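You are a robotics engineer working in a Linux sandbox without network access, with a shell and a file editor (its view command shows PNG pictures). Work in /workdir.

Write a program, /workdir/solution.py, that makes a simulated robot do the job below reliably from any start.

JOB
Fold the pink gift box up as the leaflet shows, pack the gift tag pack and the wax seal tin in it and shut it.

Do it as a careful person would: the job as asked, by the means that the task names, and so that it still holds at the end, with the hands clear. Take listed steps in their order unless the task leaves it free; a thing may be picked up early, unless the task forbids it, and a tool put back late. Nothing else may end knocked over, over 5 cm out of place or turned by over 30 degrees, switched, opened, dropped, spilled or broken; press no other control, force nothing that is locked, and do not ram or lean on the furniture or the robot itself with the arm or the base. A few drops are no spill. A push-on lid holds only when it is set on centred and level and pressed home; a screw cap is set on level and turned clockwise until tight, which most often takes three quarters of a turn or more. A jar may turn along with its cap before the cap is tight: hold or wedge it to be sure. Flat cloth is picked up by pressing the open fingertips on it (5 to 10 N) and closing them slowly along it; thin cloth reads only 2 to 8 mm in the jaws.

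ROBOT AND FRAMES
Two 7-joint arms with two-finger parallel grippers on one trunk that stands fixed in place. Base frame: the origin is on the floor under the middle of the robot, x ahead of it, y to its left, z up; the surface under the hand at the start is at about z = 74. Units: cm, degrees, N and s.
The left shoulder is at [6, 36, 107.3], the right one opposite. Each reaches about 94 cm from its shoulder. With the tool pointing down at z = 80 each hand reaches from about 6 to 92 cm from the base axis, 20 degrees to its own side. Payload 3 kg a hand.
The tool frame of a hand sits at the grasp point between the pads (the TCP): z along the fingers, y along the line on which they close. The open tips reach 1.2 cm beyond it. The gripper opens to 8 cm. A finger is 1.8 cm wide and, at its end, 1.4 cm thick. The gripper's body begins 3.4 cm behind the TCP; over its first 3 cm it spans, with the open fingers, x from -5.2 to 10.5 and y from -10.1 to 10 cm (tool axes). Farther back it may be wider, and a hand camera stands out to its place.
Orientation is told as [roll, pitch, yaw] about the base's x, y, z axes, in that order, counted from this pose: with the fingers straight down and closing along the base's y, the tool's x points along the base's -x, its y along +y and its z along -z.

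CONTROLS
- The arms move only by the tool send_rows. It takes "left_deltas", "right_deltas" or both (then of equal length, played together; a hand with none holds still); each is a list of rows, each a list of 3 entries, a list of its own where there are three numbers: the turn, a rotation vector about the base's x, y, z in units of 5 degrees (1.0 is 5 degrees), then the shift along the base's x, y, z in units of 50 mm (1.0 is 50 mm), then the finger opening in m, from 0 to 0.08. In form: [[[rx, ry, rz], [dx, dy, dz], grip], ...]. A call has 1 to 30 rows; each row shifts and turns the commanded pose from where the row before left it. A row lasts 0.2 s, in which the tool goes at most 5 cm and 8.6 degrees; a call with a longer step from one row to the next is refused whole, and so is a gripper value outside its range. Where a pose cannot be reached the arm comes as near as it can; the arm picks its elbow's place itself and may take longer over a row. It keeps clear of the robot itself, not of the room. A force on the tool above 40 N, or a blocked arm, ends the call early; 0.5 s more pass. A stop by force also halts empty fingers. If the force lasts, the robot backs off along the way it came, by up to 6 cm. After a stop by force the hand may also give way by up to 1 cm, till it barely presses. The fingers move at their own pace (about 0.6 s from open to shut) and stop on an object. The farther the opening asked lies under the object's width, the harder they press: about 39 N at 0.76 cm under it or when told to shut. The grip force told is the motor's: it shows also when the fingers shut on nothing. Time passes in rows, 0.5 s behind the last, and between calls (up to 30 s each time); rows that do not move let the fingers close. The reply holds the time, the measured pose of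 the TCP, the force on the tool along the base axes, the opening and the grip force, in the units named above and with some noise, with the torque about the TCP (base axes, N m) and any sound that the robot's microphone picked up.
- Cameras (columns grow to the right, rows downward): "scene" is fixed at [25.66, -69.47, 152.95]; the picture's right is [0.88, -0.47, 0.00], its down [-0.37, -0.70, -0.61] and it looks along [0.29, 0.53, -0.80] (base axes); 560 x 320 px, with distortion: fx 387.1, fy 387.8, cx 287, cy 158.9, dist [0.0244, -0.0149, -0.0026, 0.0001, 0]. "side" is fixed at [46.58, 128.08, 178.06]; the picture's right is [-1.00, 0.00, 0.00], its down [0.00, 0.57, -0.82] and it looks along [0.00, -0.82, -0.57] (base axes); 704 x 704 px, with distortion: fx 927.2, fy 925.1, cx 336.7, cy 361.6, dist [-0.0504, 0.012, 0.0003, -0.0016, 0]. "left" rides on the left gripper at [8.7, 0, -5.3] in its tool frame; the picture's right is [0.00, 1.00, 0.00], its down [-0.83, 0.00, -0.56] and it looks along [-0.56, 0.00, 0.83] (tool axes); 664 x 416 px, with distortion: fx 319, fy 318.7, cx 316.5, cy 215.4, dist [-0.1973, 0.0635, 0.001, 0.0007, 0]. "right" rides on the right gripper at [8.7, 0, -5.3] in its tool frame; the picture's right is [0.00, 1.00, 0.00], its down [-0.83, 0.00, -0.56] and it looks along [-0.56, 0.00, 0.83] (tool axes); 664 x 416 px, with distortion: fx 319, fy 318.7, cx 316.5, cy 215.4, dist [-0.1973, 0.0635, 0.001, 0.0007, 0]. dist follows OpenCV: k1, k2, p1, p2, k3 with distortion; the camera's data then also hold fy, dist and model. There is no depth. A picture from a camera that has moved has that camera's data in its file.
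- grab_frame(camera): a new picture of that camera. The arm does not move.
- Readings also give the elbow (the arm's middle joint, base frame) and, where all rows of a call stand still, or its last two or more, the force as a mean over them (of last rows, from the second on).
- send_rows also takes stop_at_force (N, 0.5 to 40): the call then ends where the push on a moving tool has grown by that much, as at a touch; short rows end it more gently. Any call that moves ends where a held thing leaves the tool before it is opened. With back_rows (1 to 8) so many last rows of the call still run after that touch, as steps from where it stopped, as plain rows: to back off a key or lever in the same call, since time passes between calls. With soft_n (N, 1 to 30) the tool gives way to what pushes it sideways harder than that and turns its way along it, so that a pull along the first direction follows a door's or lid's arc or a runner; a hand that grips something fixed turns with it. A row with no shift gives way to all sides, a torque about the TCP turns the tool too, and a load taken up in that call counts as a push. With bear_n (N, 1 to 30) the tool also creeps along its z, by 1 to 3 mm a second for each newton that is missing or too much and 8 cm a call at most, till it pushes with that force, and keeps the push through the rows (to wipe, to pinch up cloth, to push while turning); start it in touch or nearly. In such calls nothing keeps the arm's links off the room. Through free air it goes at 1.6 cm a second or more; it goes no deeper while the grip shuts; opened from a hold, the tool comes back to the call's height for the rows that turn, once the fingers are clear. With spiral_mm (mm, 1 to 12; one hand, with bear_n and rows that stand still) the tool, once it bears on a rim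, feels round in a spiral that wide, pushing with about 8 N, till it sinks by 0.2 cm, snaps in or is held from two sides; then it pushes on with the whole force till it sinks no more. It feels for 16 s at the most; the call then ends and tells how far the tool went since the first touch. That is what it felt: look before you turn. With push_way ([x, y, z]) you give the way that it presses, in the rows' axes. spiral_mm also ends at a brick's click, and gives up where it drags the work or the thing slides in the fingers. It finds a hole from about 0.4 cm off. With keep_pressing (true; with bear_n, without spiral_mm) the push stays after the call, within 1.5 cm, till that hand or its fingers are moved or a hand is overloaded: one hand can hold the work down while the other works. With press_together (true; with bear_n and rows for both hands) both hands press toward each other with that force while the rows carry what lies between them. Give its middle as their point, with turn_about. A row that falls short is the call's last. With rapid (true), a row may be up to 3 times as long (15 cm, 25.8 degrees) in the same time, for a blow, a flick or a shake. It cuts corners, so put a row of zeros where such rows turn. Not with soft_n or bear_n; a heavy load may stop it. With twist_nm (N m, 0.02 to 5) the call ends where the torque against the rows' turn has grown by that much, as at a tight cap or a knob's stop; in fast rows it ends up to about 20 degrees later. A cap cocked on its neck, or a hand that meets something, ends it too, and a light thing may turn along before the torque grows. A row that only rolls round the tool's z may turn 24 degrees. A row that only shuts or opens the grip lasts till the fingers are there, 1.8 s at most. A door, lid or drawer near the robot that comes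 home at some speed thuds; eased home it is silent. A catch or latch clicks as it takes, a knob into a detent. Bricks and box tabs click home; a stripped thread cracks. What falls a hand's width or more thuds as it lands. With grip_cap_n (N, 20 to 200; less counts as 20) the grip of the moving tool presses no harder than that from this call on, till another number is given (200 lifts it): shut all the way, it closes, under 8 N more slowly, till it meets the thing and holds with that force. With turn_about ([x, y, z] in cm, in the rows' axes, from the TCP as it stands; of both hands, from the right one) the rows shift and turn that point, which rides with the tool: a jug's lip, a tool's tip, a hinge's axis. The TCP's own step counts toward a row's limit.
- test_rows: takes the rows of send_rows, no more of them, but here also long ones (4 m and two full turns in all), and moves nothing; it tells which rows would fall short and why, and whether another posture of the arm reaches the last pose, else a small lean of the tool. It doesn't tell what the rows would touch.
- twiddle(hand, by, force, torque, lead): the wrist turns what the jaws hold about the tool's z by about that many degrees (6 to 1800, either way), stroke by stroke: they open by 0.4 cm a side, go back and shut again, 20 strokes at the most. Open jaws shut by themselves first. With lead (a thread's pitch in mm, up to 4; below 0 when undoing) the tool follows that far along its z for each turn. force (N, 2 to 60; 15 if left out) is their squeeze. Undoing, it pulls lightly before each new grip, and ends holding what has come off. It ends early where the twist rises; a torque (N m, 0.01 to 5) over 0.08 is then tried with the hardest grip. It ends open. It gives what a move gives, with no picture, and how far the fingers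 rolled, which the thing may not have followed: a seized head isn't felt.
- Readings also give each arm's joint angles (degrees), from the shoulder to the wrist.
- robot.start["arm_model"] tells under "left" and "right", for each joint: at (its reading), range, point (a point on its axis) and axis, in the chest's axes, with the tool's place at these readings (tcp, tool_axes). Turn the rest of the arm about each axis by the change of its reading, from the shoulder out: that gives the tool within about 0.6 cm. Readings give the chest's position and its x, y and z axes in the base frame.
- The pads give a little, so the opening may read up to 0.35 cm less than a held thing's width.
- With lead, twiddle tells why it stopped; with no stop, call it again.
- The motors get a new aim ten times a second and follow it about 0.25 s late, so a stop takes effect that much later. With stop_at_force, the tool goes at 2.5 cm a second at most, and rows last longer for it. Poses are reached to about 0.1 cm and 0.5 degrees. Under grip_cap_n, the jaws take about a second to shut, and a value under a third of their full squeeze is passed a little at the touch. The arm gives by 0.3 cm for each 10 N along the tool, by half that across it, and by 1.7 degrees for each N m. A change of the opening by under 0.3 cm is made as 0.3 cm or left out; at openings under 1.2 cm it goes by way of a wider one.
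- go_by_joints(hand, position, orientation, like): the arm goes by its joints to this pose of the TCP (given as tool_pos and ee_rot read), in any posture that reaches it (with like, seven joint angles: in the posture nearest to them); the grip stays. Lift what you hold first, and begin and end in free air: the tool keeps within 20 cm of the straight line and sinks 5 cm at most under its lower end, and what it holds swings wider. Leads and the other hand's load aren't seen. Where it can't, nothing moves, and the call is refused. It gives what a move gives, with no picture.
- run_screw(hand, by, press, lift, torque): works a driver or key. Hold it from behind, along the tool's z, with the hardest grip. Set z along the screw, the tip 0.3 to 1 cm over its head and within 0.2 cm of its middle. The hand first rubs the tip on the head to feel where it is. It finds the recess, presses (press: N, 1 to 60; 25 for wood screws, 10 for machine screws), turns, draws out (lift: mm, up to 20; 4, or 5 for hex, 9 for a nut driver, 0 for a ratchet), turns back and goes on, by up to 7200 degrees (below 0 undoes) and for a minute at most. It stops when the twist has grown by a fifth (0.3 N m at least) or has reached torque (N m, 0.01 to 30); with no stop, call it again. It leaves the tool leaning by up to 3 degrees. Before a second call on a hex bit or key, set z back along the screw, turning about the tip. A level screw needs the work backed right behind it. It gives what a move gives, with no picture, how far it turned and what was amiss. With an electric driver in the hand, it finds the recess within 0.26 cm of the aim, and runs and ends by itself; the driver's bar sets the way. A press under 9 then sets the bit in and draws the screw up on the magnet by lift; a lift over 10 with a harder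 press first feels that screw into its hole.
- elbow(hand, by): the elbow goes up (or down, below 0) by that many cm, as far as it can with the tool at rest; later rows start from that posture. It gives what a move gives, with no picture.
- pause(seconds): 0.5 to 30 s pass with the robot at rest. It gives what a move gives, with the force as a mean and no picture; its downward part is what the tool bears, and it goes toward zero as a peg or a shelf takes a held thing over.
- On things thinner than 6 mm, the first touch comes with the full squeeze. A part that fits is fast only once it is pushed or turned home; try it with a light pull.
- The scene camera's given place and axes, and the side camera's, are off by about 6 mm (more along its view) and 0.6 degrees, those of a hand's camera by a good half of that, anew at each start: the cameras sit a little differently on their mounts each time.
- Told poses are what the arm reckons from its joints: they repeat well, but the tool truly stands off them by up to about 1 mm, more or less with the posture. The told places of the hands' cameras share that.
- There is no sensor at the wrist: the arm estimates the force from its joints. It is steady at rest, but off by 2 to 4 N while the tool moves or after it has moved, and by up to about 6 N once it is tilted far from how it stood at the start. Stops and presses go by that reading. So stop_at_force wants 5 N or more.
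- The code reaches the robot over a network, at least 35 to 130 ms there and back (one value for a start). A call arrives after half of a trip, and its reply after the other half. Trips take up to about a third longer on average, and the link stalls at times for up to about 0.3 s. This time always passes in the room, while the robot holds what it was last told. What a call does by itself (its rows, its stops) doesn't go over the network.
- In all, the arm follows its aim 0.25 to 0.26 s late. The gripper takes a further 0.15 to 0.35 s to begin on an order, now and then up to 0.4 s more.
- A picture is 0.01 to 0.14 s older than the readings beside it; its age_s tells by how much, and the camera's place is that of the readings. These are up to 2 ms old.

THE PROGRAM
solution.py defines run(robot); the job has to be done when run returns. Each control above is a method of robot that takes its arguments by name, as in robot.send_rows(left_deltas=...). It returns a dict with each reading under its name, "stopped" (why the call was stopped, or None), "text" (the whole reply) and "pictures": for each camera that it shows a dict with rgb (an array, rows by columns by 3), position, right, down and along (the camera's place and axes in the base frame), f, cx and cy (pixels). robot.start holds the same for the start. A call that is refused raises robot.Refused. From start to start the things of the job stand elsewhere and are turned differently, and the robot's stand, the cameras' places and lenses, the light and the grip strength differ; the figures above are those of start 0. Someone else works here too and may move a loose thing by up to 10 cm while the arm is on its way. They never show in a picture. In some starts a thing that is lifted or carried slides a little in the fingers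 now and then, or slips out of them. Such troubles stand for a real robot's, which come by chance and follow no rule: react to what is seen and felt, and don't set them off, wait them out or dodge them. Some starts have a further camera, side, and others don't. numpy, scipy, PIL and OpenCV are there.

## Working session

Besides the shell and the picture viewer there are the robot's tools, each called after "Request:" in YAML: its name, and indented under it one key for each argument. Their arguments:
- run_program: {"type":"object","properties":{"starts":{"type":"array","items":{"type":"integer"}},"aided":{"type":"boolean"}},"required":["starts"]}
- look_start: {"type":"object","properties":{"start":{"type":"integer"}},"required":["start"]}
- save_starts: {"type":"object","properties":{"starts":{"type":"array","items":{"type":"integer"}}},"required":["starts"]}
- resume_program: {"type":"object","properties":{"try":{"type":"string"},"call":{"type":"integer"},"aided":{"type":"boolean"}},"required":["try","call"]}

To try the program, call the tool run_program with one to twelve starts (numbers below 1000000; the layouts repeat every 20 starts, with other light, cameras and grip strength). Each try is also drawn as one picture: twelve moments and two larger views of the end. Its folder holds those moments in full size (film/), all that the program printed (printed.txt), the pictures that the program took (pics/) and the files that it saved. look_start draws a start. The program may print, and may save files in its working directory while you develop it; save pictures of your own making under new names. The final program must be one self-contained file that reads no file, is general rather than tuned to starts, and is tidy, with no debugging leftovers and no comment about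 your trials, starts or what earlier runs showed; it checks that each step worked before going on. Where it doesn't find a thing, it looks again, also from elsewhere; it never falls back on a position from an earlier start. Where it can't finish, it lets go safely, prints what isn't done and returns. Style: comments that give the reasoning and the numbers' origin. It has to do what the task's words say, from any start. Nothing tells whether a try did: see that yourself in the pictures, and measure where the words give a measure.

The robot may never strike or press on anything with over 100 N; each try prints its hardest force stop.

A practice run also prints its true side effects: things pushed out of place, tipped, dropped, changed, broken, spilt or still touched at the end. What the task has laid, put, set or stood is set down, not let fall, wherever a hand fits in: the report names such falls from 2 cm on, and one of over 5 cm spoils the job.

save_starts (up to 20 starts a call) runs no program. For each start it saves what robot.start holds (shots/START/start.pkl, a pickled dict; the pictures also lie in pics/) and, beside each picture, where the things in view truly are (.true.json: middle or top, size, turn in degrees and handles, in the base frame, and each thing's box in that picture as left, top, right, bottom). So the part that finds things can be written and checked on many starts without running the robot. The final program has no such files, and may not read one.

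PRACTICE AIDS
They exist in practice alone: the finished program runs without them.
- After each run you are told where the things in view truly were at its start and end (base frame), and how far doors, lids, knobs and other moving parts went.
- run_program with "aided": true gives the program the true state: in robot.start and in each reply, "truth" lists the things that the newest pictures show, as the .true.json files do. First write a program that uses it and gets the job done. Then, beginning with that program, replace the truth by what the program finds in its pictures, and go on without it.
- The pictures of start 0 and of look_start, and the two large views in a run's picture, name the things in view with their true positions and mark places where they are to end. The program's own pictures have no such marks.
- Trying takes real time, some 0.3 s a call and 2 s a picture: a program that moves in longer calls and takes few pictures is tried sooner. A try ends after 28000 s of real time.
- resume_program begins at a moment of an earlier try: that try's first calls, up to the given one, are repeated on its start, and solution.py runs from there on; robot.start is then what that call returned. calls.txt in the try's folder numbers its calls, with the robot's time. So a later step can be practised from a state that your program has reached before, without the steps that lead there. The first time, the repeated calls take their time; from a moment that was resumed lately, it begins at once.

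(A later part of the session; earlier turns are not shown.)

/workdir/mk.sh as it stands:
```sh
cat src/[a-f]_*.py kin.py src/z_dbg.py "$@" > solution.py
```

```bash
cd /workdir && cat src/d_fold.py
```

```text
# ------------------------------------------------------------------------------------------------------- folding

def lean(degrees, rot=DOWN):
    """Leans a hand's wrist towards the box's back (or, below zero, towards its front)."""
    return turn("x", degrees) @ rot


def way(angle):
    """The direction from the box's back over its top to its front, in which the back wall and the lid swing."""
    return vec(0, -cos(angle), sin(angle))


def press(rig, box, hand, point, rot, opening, force, at=(0, 0, TIP)):
    """Presses fingertips on a point of the card and keeps the push while the other hand works. A hard touch can
    trip the force limit, so the last millimetres are slow, and a trip only starts the press anew."""
    for last in (False, False, True):
        try:
            rig.move(hand, *[box.pose(vec(*point) + over * UP, rot, opening, at) for over in (1.8, 0.9, 0.45, 0.2, 0.05, -0.1)])
            rig.move(hand, *[Pose()] * 5, bear_n=force, keep_pressing=True, push_way=[0, 0, -1])
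            break
        except Hitch:
            if last:
                raise
    rig.resync(hand)
    tip = box.local(rig.told[hand].pos + rig.told[hand].rot @ at)
    if abs(tip[2] - point[2]) > 0.6:
        raise Hitch("the holding hand did not meet the card where it should be")


def hold_flat(rig, box, hand, u, v, opening):
    """Pins a flat panel. 27 N gives about 13 N of friction; the lean keeps the two wrists apart."""
    rot = lean(-7, TO_FRONT) if hand == box.front else lean(7, TO_BACK)
    rig.travel({hand: [box.pose((u, v, 6.5), rot, opening)]})
    press(rig, box, hand, (u, v, CARD), rot, opening, 27)


class Flap:
    """A flap that lies flat, and the poses of the shut fingers that fold it. They work with the outer face of a
    fingertip, the only flat side it has; places are given for the lower edge of that face."""

    def __init__(self, box, hinge, out, length, rot):
        self.box, self.hinge, self.out, self.length, self.rot = box, vec(*hinge, 0), vec(*out, 0), length, rot
        self.corner = vec(0, 0, TIP) - FINGER * np.round(self.out @ rot)

    def at(self, out, height, tilt=0):
        rot = spin(np.cross(UP, self.out), tilt) @ self.rot
        return self.box.pose(self.hinge + out * self.out + height * UP, rot, 0, self.corner)

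    def edge(self, angle, push, below=0.0, tilt=0):
        """Against the free edge of the flap at this angle, pushed in by `push`."""
        return self.at(self.length * cos(angle) + CARD / 2 * sin(angle) - push,
                       max(0, self.length * sin(angle) - below), tilt)

    def face(self, angle, radius, tilt=0):
        """Against the underside of the flap at this angle."""
        return self.at(radius * cos(angle) + CARD / 2 * sin(angle),
                       radius * sin(angle) + CARD / 2 * (1 - cos(angle)), tilt)


def feel_edge(rig, hand, flap):
    """Finds the flap's edge by touch and moves `flap` there. False if the finger went under it instead."""
    on, beyond = flap.length - 1.8, flap.length + 0.7
    # The card's top gives the height: the fingertip has to pass the table by a hair to meet a 3 mm edge.
    rig.move(hand, *[flap.at(on, height) for height in (2, 1, 0.6, 0.4, 0.25, 0.1, -0.05)])
    low = rig.measured(hand).pos[2] - TABLE - TIP - 0.18
    start = flap.at(beyond, low)
    rig.move(hand, flap.at(on, 1.2), flap.at(beyond + 0.3, 1.2), flap.at(beyond + 0.3, low + 0.3),
             flap.at(beyond, low + 0.15), start)
    miss = start.pos[2] - rig.measured(hand).pos[2]
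    if abs(miss) > 0.04:
        rig.shift(hand, miss * UP)
    out = flap.box.axes @ flap.out
    # The force estimate jumps as the arm starts, so only a stop that a second try cannot pass is the edge.
    for attempt in range(5):
        gone = (start.pos - rig.measured(hand).pos) @ out
        if rig.shift(hand, (gone - 1.7) * out, stop_at_force=7, step=0.1):
            return False
        if attempt and (start.pos - rig.measured(hand).pos) @ out - gone < 0.15:
            break
    off = (rig.told[hand].pos - flap.edge(0, 0).pos) @ out + 0.08    # the stop comes 0.8 mm after the touch
    flap.hinge = flap.hinge + off * flap.out + low * UP
    return True


def raise_edge(rig, hand, flap, last):
    """No finger fits under flat card, so its edge is lifted by friction: pushed towards the crease, then along its
    arc. It then rests high enough for a fingertip. The arms give about 1 cm for 22 N, so the push is 13 N."""
    push = 0.6
    if feel_edge(rig, hand, flap):
        rig.move(hand, *[flap.edge(0, share * push) for share in (0.6, 0.9, 0.9)],
                 *[flap.edge(a, push) for a in (1, 3, 6, *range(10, last + 1, 5))])


def fold_over(rig, hand, flap, angle, last, tilt=0):
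    """Bends a flap that stands at `angle` over to `last`, lets the crease set and backs off along the same arc."""
    length = flap.length
    rig.travel({hand: [flap.at(length - 1.8 if angle < 10 else length + 0.85, 6.5)]})
    if angle < 10:
        raise_edge(rig, hand, flap, 35)

    def tilted(a):
        return tilt * np.clip((a - 35) / 55, 0, 1)

    rig.move(hand, *[flap.at(length + 0.85, height) for height in (2.5, 1, 0.4)],
             *[flap.edge(a, 0.15, 0.75, tilted(a)) for a in range(13, 91, 11)],
             *[flap.face(a, length - 1.1, tilted(a)) for a in (*range(100, last - 3, 12), last)])
    rig.wait(3)
    rig.move(hand, *[flap.face(a, length - 0.95, tilted(a)) for a in (145, 120, 90) if a < last],
             flap.at(2.3, length - 1), flap.at(2.3, 6.5))


def fold_side(rig, box, s, angle):
    """Bent to 164 degrees a side wall comes to rest about upright."""
    rig.travel({box.front: [box.pose((-2.2 * s, 4, 8), lean(-7, TO_FRONT), 7)],
                box.back: [box.pose((12 * s, -8, 8), TO_BACK, 0)]})
    hold_flat(rig, box, box.front, -2.2 * s, 4, 7)
    fold_over(rig, box.back, Flap(box, (HALF_U * s, -6.2), (s, 0), WALL, TO_BACK), angle, 164)


def pinch_side(rig, box, hand, s, v, rot, outwards=0):
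    """Takes a standing side wall between the fingers. Returns the pose on it, as a function of the box's frame."""
    rot = turn("y", s * outwards) @ rot

    def on_wall(frame, height=2.2, grip=None):
        return frame.pose((s * (HALF_U + height * sin(outwards)), v, height), rot, grip)

    rig.travel({hand: [on_wall(box, 6.5, 3.5)]})
    rig.move(hand, on_wall(box), step=1.5)
    rig.grip(hand, 0, grip_cap_n=60)
    return on_wall


def release(rig, hand):
    rig.grip(hand, 3.5)
    rig.rise({hand: 6.5})


def fold_ear(rig, box, hand, s, end):
    """Swings the ear at the front (end 1) or back (end -1) of side s round until it almost lies on that side. The
    outer finger pushes it; then the jaws close on ear and side together, so the side takes no load."""
    rot = TO_FRONT if end > 0 else TO_BACK
    side_u, opening, radius, low = HALF_U + 0.1, 4.5, 3.6, 1.5

    def at(angle, height=low, gap=0.0):
        stand_off = CARD / 2 + gap + FINGER / 2 * abs(cos(angle)) + HALF_PAD * abs(sin(angle))
        u = side_u - radius * sin(angle) + stand_off * cos(angle) + FINGER / 2 + opening / 2
        v = EAR_V + radius * cos(angle) + stand_off * sin(angle)
        return box.pose((s * u, end * v, height), rot, opening)

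    rig.travel({hand: [at(-35, 6.5, 1.0)]})
    rig.move(hand, at(-35, low, 1.0), *[at(a) for a in range(-30, 151, 15)],
             box.pose((s * (side_u - 0.65), end * 5.0, low), rot))
    rig.grip(hand, 1.8)
    rig.wait(2)
    rig.grip(hand, opening)
    rig.move(hand, at(150), at(120), at(90), at(75), at(75, 6.5))


def leading(box, v, height, opening, tilt):
    """The front hand, placed by the outer edge of the fingertip that is nearer to the box's back."""
    return box.pose((1.2, v, height), lean(-tilt), opening, (0, -opening / 2 - FINGER, TIP))


def trailing(box, v, height, opening, tilt):
    """The front hand, placed by the inner edge of its other fingertip."""
    return box.pose((1.2, v, height), lean(-tilt), opening, (0, opening / 2, TIP))


def lift_front(rig, box, raised):
    """Swings the front wall, with wall top and inner wall as one strip, upright. It comes to rest half way."""
    rig.travel({FRONT: [box.pose((1.2, 19, 9), DOWN, 0)], BACK: [box.pose((0, -6, 8), lean(7, TO_BACK), 7)]})
    hold_flat(rig, box, BACK, 0, -4.7, 7)
    flap = Flap(box, (1.2, HALF_V), (0, 1), 9.05, DOWN)
    if not raised:
        rig.move(FRONT, flap.at(flap.length - 1.8, 6))
        raise_edge(rig, FRONT, flap, 40)

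    def polar(a, radius, tilt):
        """The fingertip reaches 1 cm under the strip's end."""
        return leading(box, flap.hinge[1] + radius * cos(a) - sin(tilt), radius * sin(a) - cos(tilt), 0, tilt)

    rig.move(FRONT, leading(box, 17.5, 4, 0, 0), leading(box, 17.5, 1, 0, 0), leading(box, 17.3, 0.25, 0, 0),
             polar(8, 8.85, 0), polar(13, 8.75, 3), *[polar(a, 8.75, min(22, a / 2.5)) for a in range(20, 101, 10)])
    rig.wait(1)
    rig.move(FRONT, polar(75, 9.5, 12), polar(55, 11, 20))


def crease_inner_wall(rig, box, angles):
    """Holds the inner wall and bends it by 100 degrees while the front wall goes down again. Unbent, the strip
    would fold at whichever of its three creases gave first."""
    def held(wall, top, inner, grip=None, radius=2.1):
        tip = (vec(0, HALF_V, CARD / 2) + WALL * way(180 - wall) + WALL_TOP * way(180 - wall - top)
               + radius * way(180 - wall - top - inner))
        return box.pose(tip, lean(wall + top + inner - 90), grip)

    start, end = vec(*angles) + (3, 2, 3), vec(3, 14, 103)
    rig.travel({FRONT: [box.pose((0, 17, 13), DOWN, 4), held(*start, 4, 6.5)]})
    rig.move(FRONT, held(*start, 4, 4.5), held(*start))
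    rig.grip(FRONT, 0, grip_cap_n=200)
    rig.move(FRONT, *[held(*between) for between in np.linspace(start, end, 13)[1:]])
    rig.wait(2.5)
    rig.move(FRONT, held(20, 8, 65))
    rig.grip(FRONT, 4.2)
    rig.move(FRONT, held(20, 8, 65, radius=7))


def roll_front(rig, box, sprung):
    """Pushes the front wall up, rolls the inner wall over the ears and presses its tabs into the floor's slots."""
    rig.travel({FRONT: [leading(box, 17, 9, 4.2, 0)], BACK: [box.pose((-3.6, -6, 8), lean(7, TO_BACK), 3.6)]})
    hold_flat(rig, box, BACK, -3.6, -4.9, 3.6)
    if sprung:
        # After a roll that did not lock, the inner wall is bent far enough to pass under the leading finger.
        rig.move(FRONT, trailing(box, 12, 7, 6.5, 25), trailing(box, 12, 2.2, 6.5, 25))
        rig.move(FRONT, *[trailing(box, *p) for p in ((10, 2.6, 6.5, 25), (7.9, 3.5, 6.5, 25), (8, 3.5, 4.2, 22))], step=1.2)
    else:
        over = (13, 4), (11.5, 4.7), (10, 5.5), (8.2, 6.1), (6.4, 6.2), (4.8, 5.8), (3.7, 5.1)
        rig.move(FRONT, leading(box, 16, 4, 4.2, 0), *[leading(box, *p, 4.2, 12) for p in over], step=1.2)
    # One finger has led the inner wall over the top. The other now backs the front wall while the jaws close.
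    for p in ((8.6, 3.4, 3.9, 12), (8.4, 2.7, 3.7, 12), (8.1, 2.0, 3.1, 10), (7.9, 1.7, 2.1, 8), (7.8, 1.8, 1.3, 8),
              (7.8, 1.8, 0.5, 4), (7.8, 1.3, 0.5, 2)):
        rig.move(FRONT, trailing(box, *p), trailing(box, *p))
    # Jaws at 0.95 cm, the three layers' thickness, set the tabs over the slots. Tilted by 17 degrees, the hand's
    # palm meets the wall top before the fingertips meet the floor. The two tabs click home at just under 30 N.
    rig.grip(FRONT, 1.6)
    tilted = turn("y", 17) @ DOWN
    rig.move(FRONT, box.pose((0.2, 7.35, 1.2), tilted))
    rig.grip(FRONT, 0.86)
    rig.wait(0.5)
    rig.clicks = 0
    for height in (0.6, 0.2, 0.0, *np.arange(-0.15, -1, -0.13)):
        rig.move(FRONT, box.pose((0.2, 7.35, height), tilted))
        if rig.clicks > 1 or rig.force(FRONT)[2] > 33:
            break
    rig.grip(FRONT, 3)


def on_lid(wall, lid, radius, behind=0.0):
    """A point of the lid, `radius` from its crease, with the back wall and the lid at these angles."""
    return (vec(0, -HALF_V, CARD / 2) + BACK_WALL * way(wall) + radius * way(wall + lid)
            + behind * way(wall + lid - 90))


def hold_rim(rig, box):
    """Pins the box by the top of its front wall, leaning well out of the way of the lid's flap."""
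    rot, at = lean(-40, TO_FRONT), (0.3, 0, TIP)
    rig.travel({FRONT: [box.pose((0, 7.8, 8), rot, 0, at)]})
    press(rig, box, FRONT, (0, 7.8, RIM), rot, 0, 18, at)


def raise_back(rig, box):
    """Lifts the lid by its flap until the back wall stands. Both come to rest leaning back, clear of the opening."""
    def held(wall, lid, bend, grip=None, radius=1.7):
        return box.pose(on_lid(wall, lid, LID) + radius * way(wall + lid + bend), lean(90 - wall - lid - bend), grip)

    down, up, rest = vec(0, 0, FLAP_REST), vec(78, 22, 42), vec(42, 12, FLAP_REST)
    rig.travel({BACK: [box.pose((0, -30, 9), DOWN, 3.5), held(*down, 3.5, 6)]})
    hold_rim(rig, box)
    rig.move(BACK, held(*down))
    rig.grip(BACK, 0, grip_cap_n=200)
    rig.move(BACK, *[held(*between) for between in np.linspace(down, up, 13)[1:]])
    rig.wait(2.5)
    rig.move(BACK, *[held(*between) for between in np.linspace(up, rest, 6)[1:]])
    rig.grip(BACK, 4)
    rig.move(BACK, held(*rest, radius=5.5), box.pose((0, -30, 20), DOWN))


def shut_lid(rig, box):
    """The back hand pushes the lid up and over from behind; the front hand tucks the flap in behind the front wall."""
    def pusher(wall, lid, radius, back=38):
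        return box.pose(on_lid(wall, lid, radius, CARD / 2), lean(back, TO_BACK), 0, (-HALF_PAD, 0, TIP))

    def tucker(v, height, tilt=20):
        return box.pose((0, v, height), lean(-tilt, TO_FRONT), 0, (-HALF_PAD, 0, TIP))

    rig.travel({BACK: [box.pose((0, -31, 16), lean(20, TO_BACK), 0), box.pose((0, -27, 7), lean(38, TO_BACK))]})
    hold_rim(rig, box)
    # The fingertip slides outwards on the lid as it goes: its drag brings the back wall up before the lid bends.
    arc = ((15, 2, 9.3), (28, 4, 9.3), (40, 6, 9.3), (50, 8, 9.4), (60, 10, 9.5), (70, 12, 9.6), (80, 15, 9.8),
           (90, 20, 10), (90, 30, 10.2), (90, 40, 10.4), (90, 50, 10.5), (90, 58, 10.6), (90, 64, 10.7))
    rig.move(BACK, *[pusher(*p) for p in arc], step=1.2)
    rig.travel({FRONT: [Pose(rig.told[FRONT].pos + box.axes @ (0, 0.8, 1.8)), tucker(10, 5.8, 30)]})
    rig.move(BACK, pusher(90, 69, 10.7, 35))
    rig.move(FRONT, tucker(8.6, 5.6), tucker(7.5, 5.4), tucker(6.2, 5.3), step=0.5)
    # At 78 degrees the flap's end is 0.7 cm under the rim, and the front hand can leave.
    rig.move(BACK, pusher(90, 78, 10.7, 32), step=0.5)
    if rig.force(BACK)[2] > 14:
        raise Hitch("the lid is caught on the rim")
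    rig.move(FRONT, tucker(9, 5.6), tucker(16, 10))
    rig.move(BACK, pusher(90, 82, 10.7, 10), pusher(90, 86, 10.7, 10), pusher(90, 89, 10.7, 10), step=0.5)
    rig.wait(3)
```

```bash
cd /workdir && cat src/f_main.py; cat src/z_dbg.py; cat rs.py
```

```text
# ------------------------------------------------------------------------------------------------------- the job

Item = namedtuple("Item", "name width length parking place yaw")
ITEM_HEIGHT = 1.7
# In the box the pack lies across at the back and the tin before it, 1 cm clear of each other and of the flap's way.
ITEMS = (Item("gift tag pack", 5.2, 9.0, (42, 41), (0, -3.1), 0),
         Item("wax seal tin", 4.8, 4.8, (54, 39), (0, 2.9), -90))
SIDES = (1, -1)
# Joint angles for the two looking poses with the elbow swung out by about 40 degrees (worked out from the arm model).
SURVEY_POSTURE, LOOK_POSTURE = [-60, 31, 88, 105, -18, 95, 35], [-82, 43, 101, 151, -54, 54, -30]
STRIP = ("front wall", "wall top", "inner wall")
AGREES = 0.8    # a true fit has nine tenths of its outline on the card's, a false one at most three quarters


def both(name, angle):
    return {(name, s): angle for s in SIDES}


def side_up(s):
    """Folding a side over presses its ears on the flat panels, which bends them back a little."""
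    return {("side", s): 85, ("front ear", s): -20, ("back ear", s): -18}


class Job:
    def __init__(self, robot):
        self.rig = Rig(robot)
        self.box, self.angles = None, dict.fromkeys(PANELS, 0.0)
        self.items, self.room, self.bench = {}, None, None
        self.mounts = {hand: np.zeros(6) for hand in HANDS}

    # Looking

    def view(self, hand):
        return View(self.rig.picture(hand), self.rig.measured(hand), self.mounts[hand])

    def overview(self, x=53.5):
        """Both cameras look down from 42 cm, and between them see all of the table that the work needs."""
        rig = self.rig
        rig.rise(dict.fromkeys(HANDS, 12))
        rig.travel({hand: [Pose(vec(x, y, 110), turn("y", 24) @ DOWN, 8)] for hand, y in zip(HANDS, (20, -24))})
        rig.elbows_out(HANDS, SURVEY_POSTURE)
        return [self.view(hand) for hand in HANDS]

    def close_view(self):
        """From over the box's front, with the back hand out of sight behind the lid."""
        rig, box = self.rig, self.box
        rig.travel({hand: [Pose(vec(*rig.told[hand].pos[:2], max(rig.told[hand].pos[2], TABLE + 12))), pose]
                    for hand, pose in ((FRONT, box.pose((0, 9, 18), TO_FRONT, 8)), (BACK, box.pose((0, -35, 16), TO_BACK)))})
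        rig.elbows_out(HANDS, LOOK_POSTURE)
        return [self.view(FRONT)]

    def fit(self, views, expected):
        """Fits the box near its last place or, failing that, wherever it is. None if it is not seen."""
        fits = [fit_box(views, self.box, self.angles, expected)] if self.box else []
        if not fits or fits[0].agreement < AGREES:
            found = seek_box(views, fits[0].angles if fits else self.angles)
            fits += [fit_box(views, found, self.angles, expected)] if found else []
        return max(fits, key=lambda fit: fit.agreement, default=None)

    def survey(self, expected=None):
        """Finds the box and the free room from high up."""
        for x, enough in (53.5, AGREES), (47, 0.7), (60, 0.5):
            views = self.overview(x)
            fit = self.fit(views, expected or {})
            if fit and fit.agreement > enough:
                self.box, self.angles = fit.box, fit.angles
                self.room = Room(views, self.box, self.angles)
                return views
        raise GiveUp("finding the box")

    def look(self, expected=None):
        """Finds the box and its angles from close by. If it is not where it was, it is sought and looked at anew."""
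        for enough in AGREES, AGREES, 0.7, 0.6:
            views = self.close_view()
            fit = fit_box(views, self.box, self.angles, expected or {})
            moved = np.linalg.norm(fit.box.origin - self.box.origin) > 4 or abs(wrap(fit.box.yaw - self.box.yaw)) > 15
            if fit.agreement < enough:
                self.box = self.fit(self.overview(), expected or {}).box
                continue
            self.box = fit.box
            if not moved:
                self.angles = fit.angles
                return views
        raise GiveUp("finding the box")

    def calibrate(self):
        """The cameras sit some millimetres off their told places. Views of the flat blank from three sides show by
        how much, since that error turns with the hand and the blank does not."""
        rig, mounts = self.rig, list(self.mounts.values())
        for enough in 0.9, 0.8, 0.7:
            for mount in mounts:
                mount[:] = 0
            for x in 53.5, 47, 60:
                views = self.overview(x)
                self.box = seek_box(views, self.angles)
                if self.box:
                    break
            else:
                break
            over = vec(min(self.box.x, 50), max(self.box.y + 4, -10), TABLE + 21)    # within the left arm's reach
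            rig.travel({BACK: [Pose(vec(48, -50, 108), DOWN)]})
            for yaw, aside in (0, (-5, 0, 0)), (-90, (0, 8, 0)), (-165, (4, 2, 0)):
                rig.travel({FRONT: [Pose(over + aside, turn("z", yaw) @ DOWN)]})
                views.append(self.view(FRONT))
            rig.travel({FRONT: [Pose(vec(48, 20, 100), TO_FRONT)]})
            fit = fine_fit(views, self.box, self.angles, mounts=mounts)
            if fit.agreement > enough:
                self.box, self.room = fit.box, Room(views[:2], fit.box, self.angles)
                return views
        raise GiveUp("finding the flat blank")

    # Trying

    def back_off(self):
        """Lets go of the card, if a hand has it, and takes both hands up."""
        rig = self.rig
        for hand in HANDS:
            for _ in range(3):
                try:
                    rig.resync(hand)
                    if rig.told[hand].grip < 3 and rig.measured(hand).grip > 0.1:
                        rig.grip(hand, 3.5)
                    rig.rise({hand: 12})
                    break
                except Hitch:
                    continue

    def attempt(self, what, action):
        try:
            action()
            return True
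        except Hitch as hitch:
            print(f"{what}: {hitch}")
            self.back_off()
            return False

    def step(self, what, act, look, done, tries=4):
        """Does a step and looks at the result, until it is seen to be done."""
        for _ in range(tries):
            self.attempt(what, act)
            if not any(self.attempt(what, look) for _ in range(3)):
                break
            if done():
                return
        raise GiveUp(what)

    def standing(self, *names, least):
        return all(self.angles[name] >= least for name in names)

    def near(self, goal):
        return np.linalg.norm(self.box.origin - goal.origin) < 2.5 and abs(wrap(self.box.yaw - goal.yaw)) < 6

    # The loose things

    def spot(self, item, views):
        """Finds an item in these views, else from 35 cm over where it was last seen, else from high up."""
        rig, seen = self.rig, find_item(item, views)
        if not seen and item in self.items:
            rig.rise({FRONT: 24})
            rig.travel({FRONT: [Pose(self.items[item].world((0, 0, 28)) + (0, 6, 0), TO_FRONT, 8)]})
            seen = find_item(item, [self.view(FRONT)])
        for x in 53.5, 47, 60:
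            seen = seen or find_item(item, self.overview(x))
        if not seen:
            raise GiveUp(f"finding the {item.name}")
        self.items[item] = seen

    def hover_over(self, item):
        """Looks at an item from just over it, last thing before the grasp, since it may have been moved."""
        rig = self.rig
        for _ in range(5):
            above = self.items[item].world((0, 0, 11))
            rig.rise({FRONT: 9})
            rig.travel({FRONT: [Pose(above, self.grasp_turn(item), 8)]})
            self.spot(item, [self.view(FRONT)])
            if np.linalg.norm(self.items[item].world((0, 0, 11)) - rig.told[FRONT].pos) < 2.5:
                return self.items[item]
        raise Hitch(f"the {item.name} is not where it can be seen from close by")

    def grasp_turn(self, item):
        spot = self.items[item]
        if item.length > item.width:
            return turn("z", wrap(spot.yaw + 45, 180) - 45) @ DOWN
        return turn("z", -90 if self.in_box(spot, 2) else -45) @ DOWN

    def in_box(self, spot, margin=0.0):
        u, v, _ = self.box.local(spot.origin)
        return abs(u) < HALF_U + margin and abs(v) < HALF_V + margin

    def carry(self, item, route, floor):
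        """Picks an item up and takes it along `route` (x, y, the height of its underside, the hand's yaw) to set it
        down on a surface `floor` over the table. It is kept low, so that it falls little if it slips."""
        rig = self.rig
        spot = self.hover_over(item)
        base = CARD if self.in_box(spot) else 0
        grasp = TIP + 0.25                       # the fingertips 2.5 mm over what the item lies on
        rig.move(FRONT, Pose(spot.world((0, 0, base + 8)), self.grasp_turn(item), item.width + (1.2 if base else 2.6)),
                 Pose(spot.world((0, 0, base + grasp + 2.2))))
        if not rig.move(FRONT, Pose(spot.world((0, 0, base + grasp))), stop_at_force=12):
            raise Hitch(f"a finger met something on its way down to the {item.name}")
        rig.grip(FRONT, 0, grip_cap_n=25)
        try:
            if abs(rig.measured(FRONT).grip - item.width + 0.1) > 0.6:
                raise Hitch(f"the jaws do not hold the {item.name} across")
            path = [Pose(vec(x, y, TABLE + height + grasp), turn("z", yaw) @ DOWN) for x, y, height, yaw in route]
            lift = max(route[0][2], RIM + 0.6 if base else 0)
            rig.move(FRONT, Pose(spot.world((0, 0, lift + grasp))), *path, Pose(vec(*route[-1][:2], TABLE + floor + grasp + 2)),
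                     step=3, carrying=True)
        finally:
            if rig.measured(FRONT).grip > 2:
                rig.move(FRONT, Pose(vec(*rig.told[FRONT].pos[:2], TABLE + floor + grasp)), stop_at_force=9)
                rig.grip(FRONT, min(8, rig.measured(FRONT).grip + 0.9))
            self.items[item] = Frame(*rig.told[FRONT].pos[:2])
            rig.rise({FRONT: 9})

    def park(self, item):
        """The items lie where the blank has to go, so they wait at the far left."""
        def look():
            self.rig.grip(FRONT, 8)
            self.spot(item, [self.view(FRONT)])

        parking = self.room.free_spot(vec(*item.parking), item.length / 2 + 2)
        self.step(f"setting the {item.name} aside", lambda: self.carry(item, [(*parking, 2.4, item.yaw / 2)], 0), look,
                  lambda: self.items[item].y > parking[1] - 4, tries=5)

    def pack(self, item):
        def act():
            box, high = self.box, RIM + 0.6
            route = [(0, 15, 2.4), (0, 14, high), (*item.place, high)]
            if self.in_box(self.items[item], 3):
                route = route[-1:]
            self.carry(item, [(*box.world((u, v, 0))[:2], height, box.yaw + item.yaw) for u, v, height in route], CARD)

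        def done():
            return np.abs(self.box.local(self.items[item].origin)[:2] - item.place).max() < 1.2

        self.step(f"packing the {item.name}", act, lambda: self.spot(item, self.look()), done, tries=5)

    # The steps, in the leaflet's order

    def get_ready(self):
        views = self.calibrate()
        for item in ITEMS:
            self.spot(item, views[:2])
        for item in ITEMS:
            self.park(item)
        self.survey()

    def first_side(self):
        """The side nearer to the robot is folded where the blank lies, and is then the handle to move it by."""
        s = -1 if abs(self.box.yaw) < 90 else 1

        def act():
            yaw = wrap(self.box.yaw, 180)
            upright = Frame(self.box.x, self.box.y, yaw, mirrored=yaw < 0)
            fold_side(self.rig, upright, s if abs(wrap(self.box.yaw - yaw)) < 90 else -s, self.angles["side", s])

        self.step("folding the first side up", act, lambda: self.survey(side_up(s)), lambda: self.standing(("side", s), least=68))

    def turn_to_work(self):
        """The place of work is as far from the robot's body as leaves a hand 5 cm of room beyond the blank."""
        rig, s = self.rig, max(SIDES, key=lambda s: self.angles["side", s])
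        beyond = GRID[self.room.taken & (GRID[..., 0] > 50) & (np.abs(GRID[..., 1]) < 30)][:, 0].min(initial=np.inf)
        self.bench = Frame(np.clip(beyond - 17.5, 42, 46), 3)

        def act():
            box = self.box
            hand_yaw, stroke = wrap(box.yaw, 180) + 90, []
            for frame in self.room.slide(box, self.angles, self.bench):
                if not -5 < hand_yaw + wrap(frame.yaw - box.yaw) < 190:    # the wrist's range; the rest takes a new grip
                    break
                stroke.append(frame)
            rig.travel({FRONT: [Pose(vec(45, 38, 105), TO_FRONT)], BACK: [Pose(rig.told[BACK].pos, TO_BACK)]})
            on_wall = pinch_side(rig, box, BACK, s, 0, turn("z", hand_yaw - box.yaw) @ DOWN)
            rig.move(BACK, *map(on_wall, stroke), step=2)
            release(rig, BACK)
            rig.travel({BACK: [Pose(rig.told[BACK].pos + 8 * UP, TO_BACK)]})
            self.box = stroke[-1]

        self.step("bringing the blank between the hands", act, self.survey, lambda: self.near(self.bench), tries=5)

    def second_side(self):
        s = min(SIDES, key=lambda s: self.angles["side", s])
        self.step("folding the second side up", lambda: fold_side(self.rig, self.box, s, self.angles["side", s]),
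                  lambda: self.look(side_up(s)), lambda: self.standing(("side", s), least=68))

    def front_ears(self):
        rig, ears = self.rig, both("front ear", 89)

        def act():
            box = self.box
            for s in SIDES:
                if not self.standing(("front ear", s), least=30):
                    rig.travel({FRONT: [box.pose((8 * s, 12, 8), TO_FRONT, 4.5)]})
                    pinch_side(rig, box, BACK, s, -6.5, TO_BACK, 4)
                    fold_ear(rig, box, FRONT, s, 1)
                    release(rig, BACK)

        self.step("folding the front ears in", act, lambda: self.look(ears), lambda: self.standing(*ears, least=30))

    def front_wall(self):
        def act():
            lift_front(self.rig, self.box, raised=self.angles["front wall"] + self.angles["wall top"] / 2 > 5)

        self.step("folding the front wall up", act, lambda: self.look(dict(zip(STRIP, (47, 9, 8)))),
                  lambda: self.standing("front wall", least=35))

    def inner_wall(self):
        def done():
            return self.angles["front wall"] < 30 and sum(self.angles[name] for name in STRIP) > 60

        self.step("creasing the inner wall", lambda: crease_inner_wall(self.rig, self.box, [self.angles[n] for n in STRIP]),
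                  lambda: self.look(dict(zip(STRIP, (16, 10, 53)))), done)

    def lock_front(self):
        """Unless its tabs hold, the front wall springs back to about 50 degrees."""
        def act():
            sprung = self.angles["front wall"] > 35 and sum(self.angles[name] for name in STRIP) > 130
            roll_front(self.rig, self.box, sprung)

        self.step("locking the inner wall", act, lambda: self.look(dict(zip(STRIP, (89, 79, 100)))),
                  lambda: self.standing("front wall", least=80), tries=6)

    def back_ears(self):
        rig, ears = self.rig, both("back ear", 89)

        def act():
            box, rot = self.box, lean(-7, TO_FRONT)
            rig.travel({FRONT: [box.pose((0, 7.35, 8), rot, 0)], BACK: [box.pose((0, -13, 8), TO_BACK, 4.5)]})
            press(rig, box, FRONT, (0, 7.35, RIM), rot, 0, 20)
            for s in SIDES:
                if not self.standing(("back ear", s), least=30):
                    fold_ear(rig, box, BACK, s, -1)

        self.step("folding the back ears in", act, lambda: self.look(ears), lambda: self.standing(*ears, least=30))

    def move_along(self):
        """Brings the lid between the hands."""
        rig, goal = self.rig, Frame(self.bench.x + 1, 19)

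        def act():
            on_wall = pinch_side(rig, self.box, FRONT, 1, 3, TO_FRONT)
            rig.move(FRONT, on_wall(goal), step=2)
            release(rig, FRONT)
            self.box = goal

        self.step("moving the box along", act, self.look, lambda: self.near(goal))

    def lid_flaps(self):
        rig, wings = self.rig, both("wing", 93)

        def act():
            box = self.box
            rig.travel({FRONT: [box.pose((0, -16, 9), lean(-7, TO_FRONT), 3)], BACK: [box.pose((9, -29, 8), TO_BACK, 0)]})
            hold_flat(rig, box, FRONT, 0, -16, 3)
            for s in SIDES:
                if not self.standing(("wing", s), least=80):
                    rig.travel({BACK: [box.pose((9.5 * s, -27, 6.5), TO_BACK)]})
                    fold_over(rig, BACK, Flap(box, (WING_U * s, -24.2), (s, 0), WING, TO_BACK), self.angles["wing", s], 170)
                    rig.travel({BACK: [box.pose((9.5 * s, -27, 6.5), TO_BACK)]})
            # The flap is bent less, so that it springs against the front wall from inside and holds the lid.
            if not self.standing("flap", least=35):
                rig.travel({BACK: [box.pose((4.7, -33, 6.5), TO_BACK), box.pose((4.7, -33, 6.5), DOWN)]})
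                fold_over(rig, BACK, Flap(box, (4.7, FLAP_V), (0, -1), FLAP, DOWN), self.angles["flap"], 125, 15)

        self.step("folding the lid's wings and flap in", act, lambda: self.look({**wings, "flap": FLAP_REST}),
                  lambda: self.standing(*wings, least=80) and self.standing("flap", least=35))

    def back_wall(self):
        self.step("folding the back wall up", lambda: raise_back(self.rig, self.box),
                  lambda: self.look({"back wall": 37, "lid": 3}), lambda: self.standing("back wall", least=20))

    def pack_both(self):
        for item in ITEMS:
            self.pack(item)

    def shut(self):
        rig, level = self.rig, {"back wall": 87, "lid": 93}

        def act():
            shut_lid(rig, self.box)
            rig.rise({BACK: 12})
            rig.wait(3)

        def look():
            views = self.look(level)
            if self.angles["back wall"] + self.angles["lid"] > 160:
                # Only from the side does a lid that is ajar stand out over the rim.
                rig.travel({FRONT: [self.box.pose((-6, 0, 13), DOWN)]})
                views.append(self.view(FRONT))
                self.box, self.angles, _ = fit_box(views, self.box, self.angles, {"lid": level["lid"]})

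        self.step("shutting the lid", act, look, lambda: self.angles["back wall"] + self.angles["lid"] > 175)

    STEPS = (get_ready, first_side, turn_to_work, second_side, front_ears, front_wall, inner_wall, lock_front,
             back_ears, move_along, lid_flaps, back_wall, pack_both, shut)


import pickle
np.set_printoptions(precision=2, suppress=True)
NAMES={'left side':('side',1),'right side':('side',-1),'left front ear':('front ear',1),'right front ear':('front ear',-1),'left back ear':('back ear',1),'right back ear':('back ear',-1),'left lid wing':('wing',1),'right lid wing':('wing',-1),'lid flap':'flap','front wall':'front wall','wall top':'wall top','inner wall':'inner wall','back wall':'back wall','lid':'lid'}
def short(n): return (''.join(w[0] for w in n[0].split())+'+-'[n[1]<0]) if isinstance(n,tuple) else {'lid':'LID','flap':'FL'}.get(n,''.join(w[0] for w in n.split()).upper())
class Log:
    def __init__(s,robot): s._r=robot; s.start=robot.start; s.Refused=robot.Refused; s.n=OFFSET; s.t=0; s.T={}; s.f=open('joints.txt','w'); s.note(robot.start); s.pics=0
    def note(s,r): s.T.update({t['name'].replace('pink gift box ',''):t for t in r.get('truth',[])})
    def show(s,cam='side'):
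        s.grab_frame(camera=cam); b,a=true_box(s.T); print(f'   ({s.n}) {b.x:.1f} {b.y:.1f} {b.yaw:.1f}',' '.join(f'{short(n)}={x:.0f}' for n,x in a.items() if abs(x)>1.5 and abs(x-s.a.get(n,0))>1.5)); s.a=a
    a={}
    def __getattr__(s,k):
        f=getattr(s._r,k)
        def g(**kw):
            r=f(**kw); s.n+=1; s.t=r.get('time_s',s.t)
            if k=='grab_frame':
                s.note(r); pickle.dump((r['pictures'][kw['camera']],kw['camera'],dict(s.T)),open(f'v{s.n:03d}.pkl','wb'))
            elif 'left_joint angles' in r:
                jl,jr=r['left_joint angles'],r['right_joint angles']
                s.f.write(f"{s.n} {r['time_s']} {jl} {jr} {gap(jl,jr,r['left_opening'],r['right_opening'])} P {r['left_tool_pos']} {r['right_tool_pos']} F {r['left_contact_force']} {r['right_contact_force']} op {r['left_opening']} {r['right_opening']} {r['stopped'] or ''}\n"); s.f.flush()
                odd=[l[:10]+l[-75:] if len(l)>85 else l for l in r.get('text','').split('\n') if l.startswith('heard') or 'reach' in l or 'short' in l]
                if odd: print('  ',s.n,*odd)
                if TRACE[0]<=s.n<=TRACE[1]: s.show()
            return r
        return g
def true_box(T):
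    b=T['pink gift box']; yaw=b['yaw']-180
    ax=[np.degrees(np.arctan2(*(np.array(T[k]['axis'][:2])[::-1]))) for k in ('back wall','front wall','left side','right side') if k in T]
    d=[x for x in [(a-yaw+45)%90-45 for a in ax] if abs(x)<1.2]
    if d: yaw+=np.mean(d)
    return Frame(b['centre'][0],b['centre'][1],wrap(yaw)),{n:T[k]['now'] if k in T else 0 for k,n in NAMES.items()}
def true_item(T,item):
    t=T.get(item.name); return t and Frame(*t['centre'][:2],t['yaw']+90)
class Watched(Job):
    def tell(self,tag,names,q=None):
        R=self.rig.robot; b=self.box; out=f'[{R.n}|{R.t:.0f}]{tag} {b.x:.1f} {b.y:.1f} {b.yaw:.1f} q{LASTQ[0]:.2f}'
        if 'pink gift box' in R.T:
            tb,ta=true_box(R.T); e=tb.local(b.origin); out+=f' err {e[0]:.2f} {e[1]:.2f} {wrap(b.yaw-tb.yaw):.1f} '+' '.join(f'{short(n)}={self.angles[n]:.0f}/{ta[n]:.0f}' for n in names or [])
        else: out+=' '+' '.join(f'{short(n)}={self.angles[n]:.0f}' for n in names or [])
        print(out)
    def look(self,expected=None): v=super().look(expected); self.tell('',expected); return v
    def survey(self,expected=None): v=super().survey(expected); self.tell('S',expected); return v
    def calibrate(self):
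        v=super().calibrate(); self.tell('C',[]); print('   mounts',*[np.r_[m[:3],np.degrees(m[3:])] for m in self.mounts.values()]); return v
    def spot(self,item,views):
        super().spot(item,views); f=self.items[item]; t=true_item(self.rig.robot.T,item)
        print(f'   {self.rig.robot.n} {item.name.split()[-1]} {f.x:.1f} {f.y:.1f} {f.yaw:.0f} s{find_item.score:.2f}', f'err {f.x-t.x:.1f} {f.y-t.y:.1f}' if t else '')
LASTQ=[0]
_fit_box,_fine_fit=fit_box,fine_fit
def fit_box(*a,**k): f=_fit_box(*a,**k); LASTQ[0]=f.agreement; return f
def fine_fit(*a,**k): f=_fine_fit(*a,**k); LASTQ[0]=f.agreement; return f
TRACE=(0,-1); OFFSET=0; FIRST=0; LAST=99; STATE=None; RELOOK=False
def fr(f): return f and [round(float(x),3) for x in (f.x,f.y,f.yaw)]
def state(job): return dict(box=fr(job.box),bench=fr(job.bench),angles={k:round(float(a),1) for k,a in job.angles.items()},mounts={h:m.round(5).tolist() for h,m in job.mounts.items()},items=[fr(job.items.get(i)) for i in ITEMS],grips={h:float(p.grip) for h,p in job.rig.told.items()})
def setup(job):
    if not STATE: return
    job.box=Frame(*STATE['box']); job.bench=STATE['bench'] and Frame(*STATE['bench']); job.angles=STATE['angles']
    for h,m in STATE['mounts'].items(): job.mounts[h][:]=m
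    job.items={i:Frame(*f) for i,f in zip(ITEMS,STATE['items']) if f}
    if FIRST<=2: job.survey()
    elif RELOOK: job.look()
def run(robot):
    job=Watched(Log(robot)); setup(job); f=open('states.txt','w')
    try:
        for k,s in enumerate(Job.STEPS):
            if FIRST<=k<=LAST: f.write(f'{k} {job.rig.robot.n} {state(job)}\n'); f.flush(); print('==',k,s.__name__); s(job)
        print('DONE',job.angles['back wall'],job.angles['lid'])
    except (GiveUp,Hitch) as e: print('GAVE UP',e)
# python rs.py RUN FIRST LAST [extra]: builds for resuming RUN at the start of step FIRST
import sys,glob,subprocess
run=glob.glob(f'/workdir/runs/{sys.argv[1]}*')[0]
for l in open(run+'/states.txt'):
    k,n,st=l.split(' ',2)
    if k==sys.argv[2]: break
else: sys.exit('no such step')
open('/workdir/tmp/x.py','w').write(f'OFFSET={n}; FIRST={k}; LAST={sys.argv[3]}; STATE={st}\n'+(sys.argv[4] if len(sys.argv)>4 else '')+'\n')
subprocess.run('sh mk.sh tmp/x.py',shell=True,cwd='/workdir'); print(run.split('/')[-1],'call',n)
```

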